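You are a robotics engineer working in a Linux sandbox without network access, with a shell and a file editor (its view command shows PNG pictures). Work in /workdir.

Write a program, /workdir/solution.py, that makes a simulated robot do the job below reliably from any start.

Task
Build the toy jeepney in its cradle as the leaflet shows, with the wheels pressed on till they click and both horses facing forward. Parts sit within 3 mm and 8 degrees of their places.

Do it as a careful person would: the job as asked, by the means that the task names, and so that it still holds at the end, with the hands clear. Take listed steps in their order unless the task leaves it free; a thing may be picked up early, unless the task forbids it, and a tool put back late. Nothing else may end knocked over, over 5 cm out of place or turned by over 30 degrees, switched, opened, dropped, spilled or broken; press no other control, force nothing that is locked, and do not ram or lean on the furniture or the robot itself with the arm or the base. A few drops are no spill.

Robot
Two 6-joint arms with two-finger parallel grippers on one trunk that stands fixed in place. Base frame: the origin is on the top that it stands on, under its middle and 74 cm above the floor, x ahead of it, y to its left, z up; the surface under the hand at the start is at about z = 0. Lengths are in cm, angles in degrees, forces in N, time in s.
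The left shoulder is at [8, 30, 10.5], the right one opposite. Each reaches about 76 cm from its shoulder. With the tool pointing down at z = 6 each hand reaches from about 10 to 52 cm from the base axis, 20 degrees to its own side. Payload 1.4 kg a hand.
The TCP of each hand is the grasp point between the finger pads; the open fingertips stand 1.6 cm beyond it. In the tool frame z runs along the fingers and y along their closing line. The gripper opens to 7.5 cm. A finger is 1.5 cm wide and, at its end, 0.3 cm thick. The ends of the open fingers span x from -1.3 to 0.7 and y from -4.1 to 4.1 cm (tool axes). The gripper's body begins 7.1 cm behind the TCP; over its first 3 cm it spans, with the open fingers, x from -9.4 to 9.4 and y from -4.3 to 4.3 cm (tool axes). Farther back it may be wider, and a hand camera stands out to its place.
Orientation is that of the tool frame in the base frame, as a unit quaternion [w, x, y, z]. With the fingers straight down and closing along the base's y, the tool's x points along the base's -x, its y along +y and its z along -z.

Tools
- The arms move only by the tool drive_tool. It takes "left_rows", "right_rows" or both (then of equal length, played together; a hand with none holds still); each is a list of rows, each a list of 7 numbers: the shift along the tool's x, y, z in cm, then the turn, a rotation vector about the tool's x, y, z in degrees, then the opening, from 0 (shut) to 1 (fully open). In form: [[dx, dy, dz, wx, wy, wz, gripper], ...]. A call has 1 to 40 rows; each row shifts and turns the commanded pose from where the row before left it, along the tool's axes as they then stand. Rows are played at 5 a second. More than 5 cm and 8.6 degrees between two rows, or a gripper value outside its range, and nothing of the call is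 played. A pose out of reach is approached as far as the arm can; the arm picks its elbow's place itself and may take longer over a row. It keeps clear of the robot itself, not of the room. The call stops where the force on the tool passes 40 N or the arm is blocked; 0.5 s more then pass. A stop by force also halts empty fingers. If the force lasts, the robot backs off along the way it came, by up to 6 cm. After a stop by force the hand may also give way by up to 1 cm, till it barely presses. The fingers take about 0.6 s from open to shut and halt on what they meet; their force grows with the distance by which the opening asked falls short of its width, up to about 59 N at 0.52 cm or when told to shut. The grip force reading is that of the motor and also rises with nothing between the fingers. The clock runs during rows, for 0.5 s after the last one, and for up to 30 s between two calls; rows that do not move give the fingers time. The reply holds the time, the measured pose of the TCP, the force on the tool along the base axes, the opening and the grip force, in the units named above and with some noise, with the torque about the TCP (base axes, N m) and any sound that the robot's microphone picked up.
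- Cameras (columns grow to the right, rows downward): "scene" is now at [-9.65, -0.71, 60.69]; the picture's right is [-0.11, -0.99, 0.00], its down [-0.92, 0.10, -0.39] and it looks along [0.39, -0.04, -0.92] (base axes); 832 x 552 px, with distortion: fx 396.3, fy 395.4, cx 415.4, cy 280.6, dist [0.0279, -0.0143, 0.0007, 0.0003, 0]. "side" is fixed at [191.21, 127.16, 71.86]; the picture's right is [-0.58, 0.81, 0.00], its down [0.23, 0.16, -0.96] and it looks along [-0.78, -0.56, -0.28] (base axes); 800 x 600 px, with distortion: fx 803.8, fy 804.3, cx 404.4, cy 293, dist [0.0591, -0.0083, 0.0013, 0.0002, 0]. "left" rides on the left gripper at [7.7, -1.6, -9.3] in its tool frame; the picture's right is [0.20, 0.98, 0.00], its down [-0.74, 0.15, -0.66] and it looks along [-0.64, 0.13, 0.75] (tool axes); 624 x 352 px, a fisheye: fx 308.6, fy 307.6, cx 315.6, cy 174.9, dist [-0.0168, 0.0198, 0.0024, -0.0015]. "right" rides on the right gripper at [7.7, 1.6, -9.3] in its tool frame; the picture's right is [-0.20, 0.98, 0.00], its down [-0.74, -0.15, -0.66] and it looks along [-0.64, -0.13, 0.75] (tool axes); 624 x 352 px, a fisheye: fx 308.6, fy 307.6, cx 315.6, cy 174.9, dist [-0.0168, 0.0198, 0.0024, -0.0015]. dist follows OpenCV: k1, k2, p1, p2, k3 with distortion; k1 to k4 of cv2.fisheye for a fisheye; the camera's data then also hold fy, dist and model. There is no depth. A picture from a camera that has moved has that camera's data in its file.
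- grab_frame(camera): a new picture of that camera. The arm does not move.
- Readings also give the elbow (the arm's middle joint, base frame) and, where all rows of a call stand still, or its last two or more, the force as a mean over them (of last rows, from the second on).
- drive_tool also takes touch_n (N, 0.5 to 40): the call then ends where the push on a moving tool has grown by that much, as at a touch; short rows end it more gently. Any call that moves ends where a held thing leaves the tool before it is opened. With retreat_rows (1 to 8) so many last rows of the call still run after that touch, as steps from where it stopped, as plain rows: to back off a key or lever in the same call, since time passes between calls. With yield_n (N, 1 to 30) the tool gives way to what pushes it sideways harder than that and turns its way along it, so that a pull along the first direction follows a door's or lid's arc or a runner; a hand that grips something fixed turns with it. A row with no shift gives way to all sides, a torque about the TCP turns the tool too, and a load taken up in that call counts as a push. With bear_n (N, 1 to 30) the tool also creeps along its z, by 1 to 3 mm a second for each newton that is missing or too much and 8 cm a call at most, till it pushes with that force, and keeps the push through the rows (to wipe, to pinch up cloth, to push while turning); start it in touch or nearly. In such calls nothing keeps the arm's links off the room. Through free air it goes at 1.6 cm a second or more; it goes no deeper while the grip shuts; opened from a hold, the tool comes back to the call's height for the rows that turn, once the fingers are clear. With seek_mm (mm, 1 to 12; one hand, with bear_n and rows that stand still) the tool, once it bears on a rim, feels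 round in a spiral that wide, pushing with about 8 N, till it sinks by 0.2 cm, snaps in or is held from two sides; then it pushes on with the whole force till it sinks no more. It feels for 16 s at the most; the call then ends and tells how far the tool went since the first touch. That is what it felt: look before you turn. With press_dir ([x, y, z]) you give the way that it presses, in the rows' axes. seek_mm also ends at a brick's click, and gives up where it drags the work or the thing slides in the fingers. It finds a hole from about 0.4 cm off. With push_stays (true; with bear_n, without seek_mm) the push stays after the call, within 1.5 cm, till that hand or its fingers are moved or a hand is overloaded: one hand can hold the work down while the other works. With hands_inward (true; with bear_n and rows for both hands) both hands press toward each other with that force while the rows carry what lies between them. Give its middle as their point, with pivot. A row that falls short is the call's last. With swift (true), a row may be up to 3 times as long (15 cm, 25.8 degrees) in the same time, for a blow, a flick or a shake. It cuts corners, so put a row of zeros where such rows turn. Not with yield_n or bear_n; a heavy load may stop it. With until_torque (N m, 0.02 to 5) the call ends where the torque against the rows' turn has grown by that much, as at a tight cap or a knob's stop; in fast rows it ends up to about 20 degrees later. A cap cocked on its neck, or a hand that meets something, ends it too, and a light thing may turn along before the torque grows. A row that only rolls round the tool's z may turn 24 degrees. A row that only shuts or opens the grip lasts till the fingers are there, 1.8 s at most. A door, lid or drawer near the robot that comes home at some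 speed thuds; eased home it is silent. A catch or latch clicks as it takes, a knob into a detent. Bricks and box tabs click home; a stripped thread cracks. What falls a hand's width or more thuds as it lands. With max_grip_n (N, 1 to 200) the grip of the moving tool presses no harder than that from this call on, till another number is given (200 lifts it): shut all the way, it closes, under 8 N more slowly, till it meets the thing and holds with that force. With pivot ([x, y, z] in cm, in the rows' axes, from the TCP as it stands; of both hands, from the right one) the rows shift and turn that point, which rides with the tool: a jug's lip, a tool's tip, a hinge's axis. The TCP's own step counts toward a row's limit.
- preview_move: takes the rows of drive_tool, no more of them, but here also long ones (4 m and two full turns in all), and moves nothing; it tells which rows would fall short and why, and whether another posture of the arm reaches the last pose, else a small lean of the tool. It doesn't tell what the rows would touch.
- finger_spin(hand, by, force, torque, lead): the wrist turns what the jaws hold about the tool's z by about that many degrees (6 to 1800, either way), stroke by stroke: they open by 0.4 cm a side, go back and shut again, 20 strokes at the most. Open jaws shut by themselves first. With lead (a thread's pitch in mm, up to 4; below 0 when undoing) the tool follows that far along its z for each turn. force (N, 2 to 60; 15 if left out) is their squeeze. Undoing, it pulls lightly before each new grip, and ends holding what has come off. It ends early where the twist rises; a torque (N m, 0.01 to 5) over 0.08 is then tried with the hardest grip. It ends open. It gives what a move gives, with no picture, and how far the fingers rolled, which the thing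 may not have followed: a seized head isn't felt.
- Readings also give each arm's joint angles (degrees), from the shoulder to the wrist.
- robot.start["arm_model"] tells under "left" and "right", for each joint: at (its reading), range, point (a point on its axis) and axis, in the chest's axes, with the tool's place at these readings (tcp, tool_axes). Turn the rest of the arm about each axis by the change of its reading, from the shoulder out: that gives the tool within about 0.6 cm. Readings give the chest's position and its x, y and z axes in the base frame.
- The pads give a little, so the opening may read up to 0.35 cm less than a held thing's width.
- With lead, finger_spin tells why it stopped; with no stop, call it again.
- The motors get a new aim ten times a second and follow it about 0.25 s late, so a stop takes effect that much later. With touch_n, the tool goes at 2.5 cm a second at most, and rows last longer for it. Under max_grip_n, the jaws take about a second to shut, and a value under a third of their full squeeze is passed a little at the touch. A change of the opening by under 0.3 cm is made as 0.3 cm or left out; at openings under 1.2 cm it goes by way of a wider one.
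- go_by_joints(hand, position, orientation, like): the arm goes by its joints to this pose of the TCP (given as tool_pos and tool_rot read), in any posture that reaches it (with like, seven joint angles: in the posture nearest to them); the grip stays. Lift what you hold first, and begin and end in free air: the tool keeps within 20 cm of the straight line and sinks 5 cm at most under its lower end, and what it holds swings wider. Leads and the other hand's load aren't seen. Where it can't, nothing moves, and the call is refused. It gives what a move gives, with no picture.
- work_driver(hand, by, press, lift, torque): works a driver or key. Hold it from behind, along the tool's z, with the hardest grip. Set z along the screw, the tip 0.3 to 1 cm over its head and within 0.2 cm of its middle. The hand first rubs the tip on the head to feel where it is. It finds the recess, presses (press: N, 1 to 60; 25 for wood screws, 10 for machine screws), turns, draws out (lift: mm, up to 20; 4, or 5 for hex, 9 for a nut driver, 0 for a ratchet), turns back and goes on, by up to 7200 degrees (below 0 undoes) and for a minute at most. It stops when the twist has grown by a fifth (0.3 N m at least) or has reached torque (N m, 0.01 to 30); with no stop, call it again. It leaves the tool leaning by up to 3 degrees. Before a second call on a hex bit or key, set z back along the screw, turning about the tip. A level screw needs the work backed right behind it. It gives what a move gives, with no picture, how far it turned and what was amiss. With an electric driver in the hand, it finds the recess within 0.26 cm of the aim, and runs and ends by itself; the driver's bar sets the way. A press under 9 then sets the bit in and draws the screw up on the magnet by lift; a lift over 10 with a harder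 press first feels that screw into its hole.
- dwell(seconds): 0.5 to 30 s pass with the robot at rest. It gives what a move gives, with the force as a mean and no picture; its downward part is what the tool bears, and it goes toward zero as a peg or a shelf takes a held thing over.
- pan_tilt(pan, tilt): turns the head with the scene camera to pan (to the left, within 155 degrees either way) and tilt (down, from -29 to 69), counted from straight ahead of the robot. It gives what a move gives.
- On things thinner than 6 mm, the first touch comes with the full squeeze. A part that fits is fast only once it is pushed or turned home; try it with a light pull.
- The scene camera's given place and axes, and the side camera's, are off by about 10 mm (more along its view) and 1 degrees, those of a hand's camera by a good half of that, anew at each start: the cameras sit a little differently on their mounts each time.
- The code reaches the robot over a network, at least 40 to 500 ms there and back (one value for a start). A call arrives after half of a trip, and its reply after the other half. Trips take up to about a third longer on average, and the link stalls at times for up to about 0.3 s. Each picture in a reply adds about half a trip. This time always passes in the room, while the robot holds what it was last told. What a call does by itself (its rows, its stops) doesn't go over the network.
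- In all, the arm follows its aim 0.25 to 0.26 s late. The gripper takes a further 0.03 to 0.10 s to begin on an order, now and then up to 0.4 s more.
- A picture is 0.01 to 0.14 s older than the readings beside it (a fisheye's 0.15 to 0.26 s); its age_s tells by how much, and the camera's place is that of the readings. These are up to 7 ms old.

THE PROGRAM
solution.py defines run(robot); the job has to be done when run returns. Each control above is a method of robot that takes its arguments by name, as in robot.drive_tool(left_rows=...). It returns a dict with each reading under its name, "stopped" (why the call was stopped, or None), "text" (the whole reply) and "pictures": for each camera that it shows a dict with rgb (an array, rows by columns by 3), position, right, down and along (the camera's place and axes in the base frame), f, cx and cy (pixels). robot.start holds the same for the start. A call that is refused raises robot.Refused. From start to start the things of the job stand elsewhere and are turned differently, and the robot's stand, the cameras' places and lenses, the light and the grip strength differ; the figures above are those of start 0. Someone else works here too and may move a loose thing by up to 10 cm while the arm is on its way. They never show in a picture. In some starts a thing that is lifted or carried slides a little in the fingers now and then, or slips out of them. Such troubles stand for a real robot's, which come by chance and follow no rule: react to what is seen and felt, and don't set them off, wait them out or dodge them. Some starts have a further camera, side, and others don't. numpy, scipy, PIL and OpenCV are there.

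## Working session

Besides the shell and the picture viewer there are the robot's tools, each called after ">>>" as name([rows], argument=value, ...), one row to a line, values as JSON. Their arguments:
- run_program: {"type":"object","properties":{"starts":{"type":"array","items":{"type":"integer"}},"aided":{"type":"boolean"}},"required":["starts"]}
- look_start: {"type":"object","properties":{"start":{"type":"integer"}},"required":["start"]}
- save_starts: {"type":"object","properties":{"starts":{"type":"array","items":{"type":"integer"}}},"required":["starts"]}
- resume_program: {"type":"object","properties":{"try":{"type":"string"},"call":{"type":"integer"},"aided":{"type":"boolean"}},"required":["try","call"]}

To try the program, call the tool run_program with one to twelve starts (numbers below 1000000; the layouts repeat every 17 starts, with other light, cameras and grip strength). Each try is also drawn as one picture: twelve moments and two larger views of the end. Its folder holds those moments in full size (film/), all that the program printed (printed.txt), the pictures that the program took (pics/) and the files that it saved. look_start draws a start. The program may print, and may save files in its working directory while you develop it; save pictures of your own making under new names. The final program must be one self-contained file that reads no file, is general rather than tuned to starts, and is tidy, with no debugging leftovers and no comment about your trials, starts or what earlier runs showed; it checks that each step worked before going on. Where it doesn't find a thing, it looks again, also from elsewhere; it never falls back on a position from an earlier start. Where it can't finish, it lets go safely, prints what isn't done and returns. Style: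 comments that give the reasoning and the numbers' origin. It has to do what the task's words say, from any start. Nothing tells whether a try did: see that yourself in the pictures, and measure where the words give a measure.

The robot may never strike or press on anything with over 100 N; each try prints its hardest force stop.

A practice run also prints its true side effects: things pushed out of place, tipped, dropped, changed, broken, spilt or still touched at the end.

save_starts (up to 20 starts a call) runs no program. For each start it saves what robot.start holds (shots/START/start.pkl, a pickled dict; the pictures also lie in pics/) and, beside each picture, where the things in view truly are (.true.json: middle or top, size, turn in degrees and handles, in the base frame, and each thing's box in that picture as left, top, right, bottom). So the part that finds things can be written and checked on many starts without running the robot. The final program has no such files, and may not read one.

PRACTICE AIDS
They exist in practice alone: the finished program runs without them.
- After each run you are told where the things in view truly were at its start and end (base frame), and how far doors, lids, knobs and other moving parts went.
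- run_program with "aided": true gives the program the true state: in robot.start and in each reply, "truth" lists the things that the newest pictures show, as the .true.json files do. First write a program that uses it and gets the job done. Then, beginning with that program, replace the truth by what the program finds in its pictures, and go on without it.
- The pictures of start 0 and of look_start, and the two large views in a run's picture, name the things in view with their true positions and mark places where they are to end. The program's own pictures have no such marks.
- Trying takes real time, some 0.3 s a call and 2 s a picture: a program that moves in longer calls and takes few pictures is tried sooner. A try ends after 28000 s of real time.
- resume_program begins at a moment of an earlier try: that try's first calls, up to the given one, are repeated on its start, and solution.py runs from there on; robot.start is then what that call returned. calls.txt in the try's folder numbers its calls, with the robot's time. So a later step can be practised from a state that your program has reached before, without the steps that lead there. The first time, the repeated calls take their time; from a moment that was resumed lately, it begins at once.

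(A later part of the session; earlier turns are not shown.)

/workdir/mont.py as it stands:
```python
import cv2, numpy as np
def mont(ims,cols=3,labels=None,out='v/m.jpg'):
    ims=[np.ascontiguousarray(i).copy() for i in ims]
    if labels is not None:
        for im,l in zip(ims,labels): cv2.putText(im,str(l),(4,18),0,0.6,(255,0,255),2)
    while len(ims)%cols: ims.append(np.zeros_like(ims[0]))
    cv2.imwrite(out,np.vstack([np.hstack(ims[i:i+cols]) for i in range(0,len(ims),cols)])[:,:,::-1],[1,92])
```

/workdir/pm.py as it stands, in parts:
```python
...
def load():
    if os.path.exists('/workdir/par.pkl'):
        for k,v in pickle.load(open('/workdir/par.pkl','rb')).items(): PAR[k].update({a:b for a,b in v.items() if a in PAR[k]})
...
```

View /workdir/start0/pics/000_side.png

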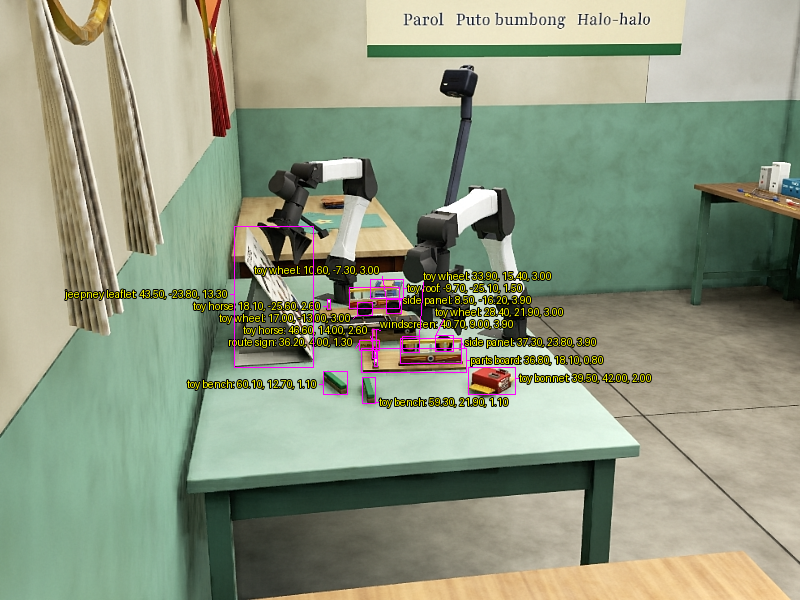

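>>> run_program(starts=[0,13,5,6], aided=true)

```text
start 0: the program ran to its end; ended at 43 s after 33 calls; force stops 1, the hardest at 40 N; side effects: none; picture: runs/006_start0/film.png
truly, at the start (base frame, cm): side panel middle [37.3, 23.8, 3.9], turned -50.0 degrees; toy horse middle [46.6, 14.0, 2.6], turned 40.0 degrees; toy bench middle [60.1, 12.7, 1.1], turned 65.0 degrees; side panel middle [8.5, -16.2, 3.9], turned -42.0 degrees; toy horse middle [18.1, -25.6, 2.6], turned -132.0 degrees; toy bench middle [59.3, 21.9, 1.1], turned -135.0 degrees; windscreen middle [40.7, 9.0, 3.9], turned -50.0 degrees; toy bonnet middle [39.5, 42.0, 2.0], turned -93.0 degrees; toy roof middle [-9.7, -25.1, 1.5], turned -150.0 degrees; route sign middle [36.2, 4.0, 1.3], turned -144.0 degrees; toy wheel middle [28.4, 21.9, 3.0], turned -50.0 degrees; toy wheel middle [33.9, 15.4, 3.0], turned -50.0 degrees; toy wheel middle [10.6, -7.3, 3.0], turned 138.0 degrees; toy wheel middle [17.0, -13.0, 3.0], turned 138.0 degrees; parts board middle [36.8, 18.1, 0.8], turned -140.0 degrees; jeepney leaflet middle [43.5, -23.8, 13.3], turned -134.0 degrees
truly, at the end (base frame, cm): side panel middle [37.3, 23.8, 3.9], turned -50.0 degrees; toy horse middle [46.6, 14.0, 2.6], turned 40.0 degrees; toy bench middle [60.1, 12.7, 1.1], turned 65.0 degrees; side panel middle [8.5, -16.2, 3.9], turned -42.0 degrees; toy horse middle [18.1, -25.6, 2.6], turned -132.0 degrees; toy bench middle [59.3, 21.9, 1.1], turned -135.0 degrees; windscreen middle [40.7, 9.0, 3.9], turned -50.0 degrees; toy bonnet middle [39.5, 42.0, 2.0], turned -93.0 degrees; toy roof middle [-9.7, -25.1, 1.5], turned -150.0 degrees; route sign middle [36.2, 4.0, 1.3], turned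 -144.0 degrees; toy wheel middle [28.4, 21.9, 3.0], turned -50.0 degrees; toy wheel middle [33.9, 15.4, 3.0], turned -50.0 degrees; toy wheel middle [10.6, -7.3, 3.0], turned 138.0 degrees; toy wheel middle [17.0, -13.0, 3.0], turned 138.0 degrees; parts board middle [36.8, 18.1, 0.8], turned -140.0 degrees; parts board middle [14.2, -15.8, 0.8], turned -132.0 degrees
stopped in row 6 (right hand): the force on the tool passed its limit at 40 N (the readings are from after the stop); the commanded pose is now the measured one

start 13: the program ran to its end; ended at 49 s after 33 calls; force stops 0; side effects: none; picture: runs/006_start13/film.png
truly, at the start (base frame, cm): side panel middle [50.8, 49.5, 3.9], turned -50.0 degrees; toy horse middle [60.0, 39.5, 2.6], turned 40.0 degrees; toy bench middle [65.9, 28.3, 1.1], turned -46.0 degrees; side panel middle [21.8, 11.1, 3.9], turned -39.0 degrees; toy horse middle [31.8, 2.0, 2.6], turned -129.0 degrees; toy bench middle [73.9, 51.6, 1.1], turned -48.0 degrees; windscreen middle [54.0, 34.6, 3.9], turned -50.0 degrees; toy bonnet middle [61.9, 51.9, 2.0], turned -129.0 degrees; toy roof middle [20.8, -14.3, 1.5], turned -141.0 degrees; route sign middle [25.7, 24.4, 0.4], turned 152.0 degrees; toy wheel middle [41.9, 47.6, 3.0], turned -50.0 degrees; toy wheel middle [47.3, 41.1, 3.0], turned -50.0 degrees; toy wheel middle [23.6, 20.0, 3.0], turned 141.0 degrees; toy wheel middle [30.1, 14.7, 3.0], turned 141.0 degrees; parts board middle [50.3, 43.8, 0.8], turned -140.0 degrees; jeepney leaflet middle [62.1, -0.9, 13.3], turned -140.0 degrees
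truly, at the end (base frame, cm): side panel middle [50.8, 49.5, 3.9], turned -50.0 degrees; toy horse middle [60.0, 39.5, 2.6], turned 40.0 degrees; toy bench middle [65.9, 28.3, 1.1], turned -46.0 degrees; side panel middle [21.8, 11.1, 3.9], turned -39.0 degrees; toy horse middle [31.8, 2.0, 2.6], turned -129.0 degrees; toy bench middle [73.9, 51.6, 1.1], turned -48.0 degrees; windscreen middle [54.0, 34.6, 3.9], turned -50.0 degrees; toy bonnet middle [61.9, 51.9, 2.0], turned -129.0 degrees; toy roof middle [20.8, -14.3, 1.5], turned -141.0 degrees; route sign middle [25.7, 24.4, 0.4], turned 152.0 degrees; toy wheel middle [41.9, 47.6, 3.0], turned -50.0 degrees; toy wheel middle [47.3, 41.1, 3.0], turned -50.0 degrees; toy wheel middle [23.6, 20.0, 3.0], turned 141.0 degrees; toy wheel middle [30.1, 14.7, 3.0], turned 141.0 degrees; jeepney chassis middle [43.2, 20.4, 3.8], turned -45.0 degrees; parts board middle [50.3, 43.8, 0.8], turned -140.0 degrees

start 5: the program ran to its end; ended at 43 s after 33 calls; force stops 0; side effects: none; picture: runs/006_start5/film.png
truly, at the start (base frame, cm): side panel middle [51.8, 39.0, 3.9], turned -48.0 degrees; toy horse middle [61.3, 29.4, 2.6], turned 42.0 degrees; toy bench middle [36.6, 60.5, 1.1], turned -164.0 degrees; side panel middle [17.2, 9.4, 3.9], turned -46.0 degrees; toy horse middle [26.1, -0.8, 2.6], turned -136.0 degrees; toy bench middle [68.2, 43.1, 1.1], turned 90.0 degrees; windscreen middle [55.6, 24.3, 3.9], turned -48.0 degrees; toy bonnet middle [76.9, 56.3, 2.0], turned 143.0 degrees; toy roof middle [11.8, -11.7, 1.5], turned 21.0 degrees; route sign middle [20.8, 10.0, 2.1], turned -146.0 degrees; toy wheel middle [43.0, 36.9, 3.0], turned -48.0 degrees; toy wheel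 middle [48.6, 30.5, 3.0], turned -48.0 degrees; toy wheel middle [20.0, 18.0, 3.0], turned 134.0 degrees; toy wheel middle [25.9, 11.9, 3.0], turned 134.0 degrees; jeepney leaflet middle [61.1, 1.2, 13.3], turned -134.0 degrees; parts board middle [22.9, 9.3, 0.8], turned -136.0 degrees
truly, at the end (base frame, cm): side panel middle [51.8, 39.0, 3.9], turned -48.0 degrees; toy horse middle [61.3, 29.4, 2.6], turned 42.0 degrees; toy bench middle [36.6, 60.5, 1.1], turned -164.0 degrees; side panel middle [17.2, 9.4, 3.9], turned -46.0 degrees; toy horse middle [26.1, -0.8, 2.6], turned -136.0 degrees; toy bench middle [68.2, 43.1, 1.1], turned 90.0 degrees; windscreen middle [55.6, 24.3, 3.9], turned -48.0 degrees; toy bonnet middle [76.9, 56.3, 2.0], turned 143.0 degrees; toy roof middle [11.8, -11.7, 1.5], turned 21.0 degrees; route sign middle [20.8, 10.0, 2.1], turned -146.0 degrees; toy wheel middle [43.0, 36.9, 3.0], turned -48.0 degrees; toy wheel middle [48.6, 30.5, 3.0], turned -48.0 degrees; toy wheel middle [20.0, 18.0, 3.0], turned 134.0 degrees; toy wheel middle [25.9, 11.9, 3.0], turned 134.0 degrees; jeepney chassis middle [43.2, 20.4, 3.8], turned -45.0 degrees; parts board middle [51.5, 33.3, 0.8], turned -138.0 degrees

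start 6: the program ran to its end; ended at 54 s after 33 calls; force stops 0; side effects: none; picture: runs/006_start6/film.png
truly, at the start (base frame, cm): side panel middle [43.6, 33.1, 3.9], turned -30.0 degrees; toy horse middle [55.6, 27.0, 2.6], turned 60.0 degrees; toy bench middle [70.7, 27.1, 1.1], turned 8.0 degrees; side panel middle [12.2, 10.8, 3.9], turned -57.0 degrees; toy horse middle [19.0, -0.9, 2.6], turned -147.0 degrees; toy bench middle [55.1, 49.6, 1.1], turned 39.0 degrees; windscreen middle [51.8, 20.3, 3.9], turned -30.0 degrees; toy bonnet middle [33.5, 50.9, 2.0], turned -78.0 degrees; toy roof middle [4.2, -12.1, 1.5], turned -141.0 degrees; route sign middle [56.6, 9.2, 1.3], turned 118.0 degrees; toy wheel middle [35.9, 28.3, 3.0], turned -30.0 degrees; toy wheel middle [43.2, 24.1, 3.0], turned -30.0 degrees; toy wheel middle [16.6, 18.8, 3.0], turned 123.0 degrees; toy wheel middle [21.2, 11.6, 3.0], turned 123.0 degrees; parts board middle [45.0, 27.6, 0.8], turned -120.0 degrees; jeepney chassis middle [36.1, 13.4, 3.8], turned -45.0 degrees
truly, at the end (base frame, cm): side panel middle [43.6, 33.1, 3.9], turned -30.0 degrees; toy horse middle [55.6, 27.0, 2.6], turned 60.0 degrees; toy bench middle [70.7, 27.1, 1.1], turned 8.0 degrees; side panel middle [12.2, 10.8, 3.9], turned -57.0 degrees; toy horse middle [19.0, -0.9, 2.6], turned -147.0 degrees; toy bench middle [55.1, 49.6, 1.1], turned 39.0 degrees; windscreen middle [51.8, 20.3, 3.9], turned -30.0 degrees; toy bonnet middle [33.5, 50.9, 2.0], turned -78.0 degrees; toy roof middle [4.2, -12.1, 1.5], turned -141.0 degrees; route sign middle [56.6, 9.2, 1.3], turned 118.0 degrees; toy wheel middle [35.9, 28.3, 3.0], turned -30.0 degrees; toy wheel middle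 [43.2, 24.1, 3.0], turned -30.0 degrees; toy wheel middle [16.6, 18.8, 3.0], turned 123.0 degrees; toy wheel middle [21.2, 11.6, 3.0], turned 123.0 degrees; parts board middle [45.0, 27.6, 0.8], turned -120.0 degrees; jeepney chassis middle [36.1, 13.4, 3.8], turned -45.0 degrees
```

```bash
ls /workdir/runs
```

```text
002_start10
003_start10
004_start10
005_start10
006_start0
006_start13
006_start5
006_start6
```

```bash
cd /workdir && cat runs/006_start0/calls.txt | cut -c1-260 | head -40; python -c "
import pickle,numpy as np
from mont import mont
_,L=pickle.load(open('runs/006_start0/log.pkl','rb'))
mont([g['pictures'][h]['rgb'] for h,r,g in L],3,range(15))
for h,r,g in L: print(h,r[h+'_joint angles'],r[h+'_ft_force'],r[h+'_mean force'] if h+'_mean force' in r else None)
"
```

```text
1 1.4 s drive_tool
2 3.4 s drive_tool
3 6.6 s drive_tool
4 6.6 s grab_frame
5 8.3 s drive_tool
6 8.3 s grab_frame
7 9.9 s drive_tool
8 10.0 s grab_frame
9 11.6 s drive_tool
10 11.7 s grab_frame
11 13.3 s drive_tool
12 13.3 s grab_frame
13 14.9 s drive_tool
14 15.0 s grab_frame
15 16.7 s drive_tool
16 16.8 s grab_frame
17 18.4 s drive_tool
18 18.5 s grab_frame
19 20.1 s drive_tool
20 20.2 s grab_frame
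21 23.0 s drive_tool
22 26.2 s drive_tool
23 26.2 s grab_frame
24 28.3 s drive_tool
25 28.3 s grab_frame
26 30.4 s drive_tool
27 30.4 s grab_frame
28 38.4 s drive_tool
29 38.5 s grab_frame
30 40.5 s drive_tool
31 40.6 s grab_frame
32 42.4 s drive_tool
33 42.5 s grab_frame
left [-100.2, -18.1, 0.0, 84.0, 79.7, 99.6, -95.0] [0.3, 1.0, 1.3] None
left [-78.0, -18.0, 0.0, 84.1, 80.2, 99.9, -94.8] [0.3, -1.4, -3.5] None
left [-55.8, -18.1, 0.0, 84.1, 80.1, 100.0, -94.5] [-1.4, -1.3, -3.3] None
left [-34.2, -18.3, 0.0, 84.5, 79.8, 100.1, -94.8] [-1.6, -1.2, -3.8] None
left [-12.2, -18.2, 0.0, 84.2, 80.0, 100.1, -94.9] [0.5, 1.4, 1.7] None
left [10.4, -18.2, 0.0, 84.3, 80.0, 100.4, -94.3] [0.6, -1.0, 1.5] None
left [31.9, -18.0, 0.0, 84.1, 79.9, 100.3, -94.6] [2.1, -1.7, 4.1] None
left [54.0, -18.3, 0.0, 84.5, 79.9, 100.3, -94.9] [0.4, -0.8, 1.8] None
left [72.1, -18.0, 0.0, 84.2, 80.1, 100.2, -94.9] [0.8, -1.9, 4.2] None
right [-9.8, -34.9, 0.0, 94.9, 81.9, 100.2, -94.5] [1.4, 1.4, -0.3] None
right [20.4, -35.1, 0.0, 95.1, 81.7, 100.0, -95.2] [-0.2, -1.7, -0.7] None
right [49.9, -35.0, 0.0, 95.2, 81.8, 99.4, -95.6] [-0.5, -0.7, -1.7] None
right [-57.7, -50.3, 0.0, 105.0, 81.8, 82.2, 87.0] [1.5, 1.3, 0.0] None
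right [-100.8, -50.0, 0.0, 104.7, 82.8, 79.2, 83.9] [-1.8, 1.4, 1.1] None
right [-119.1, -50.2, 0.0, 104.9, 82.6, 79.5, 84.2] [5.9, -4.4, -3.2] None
```

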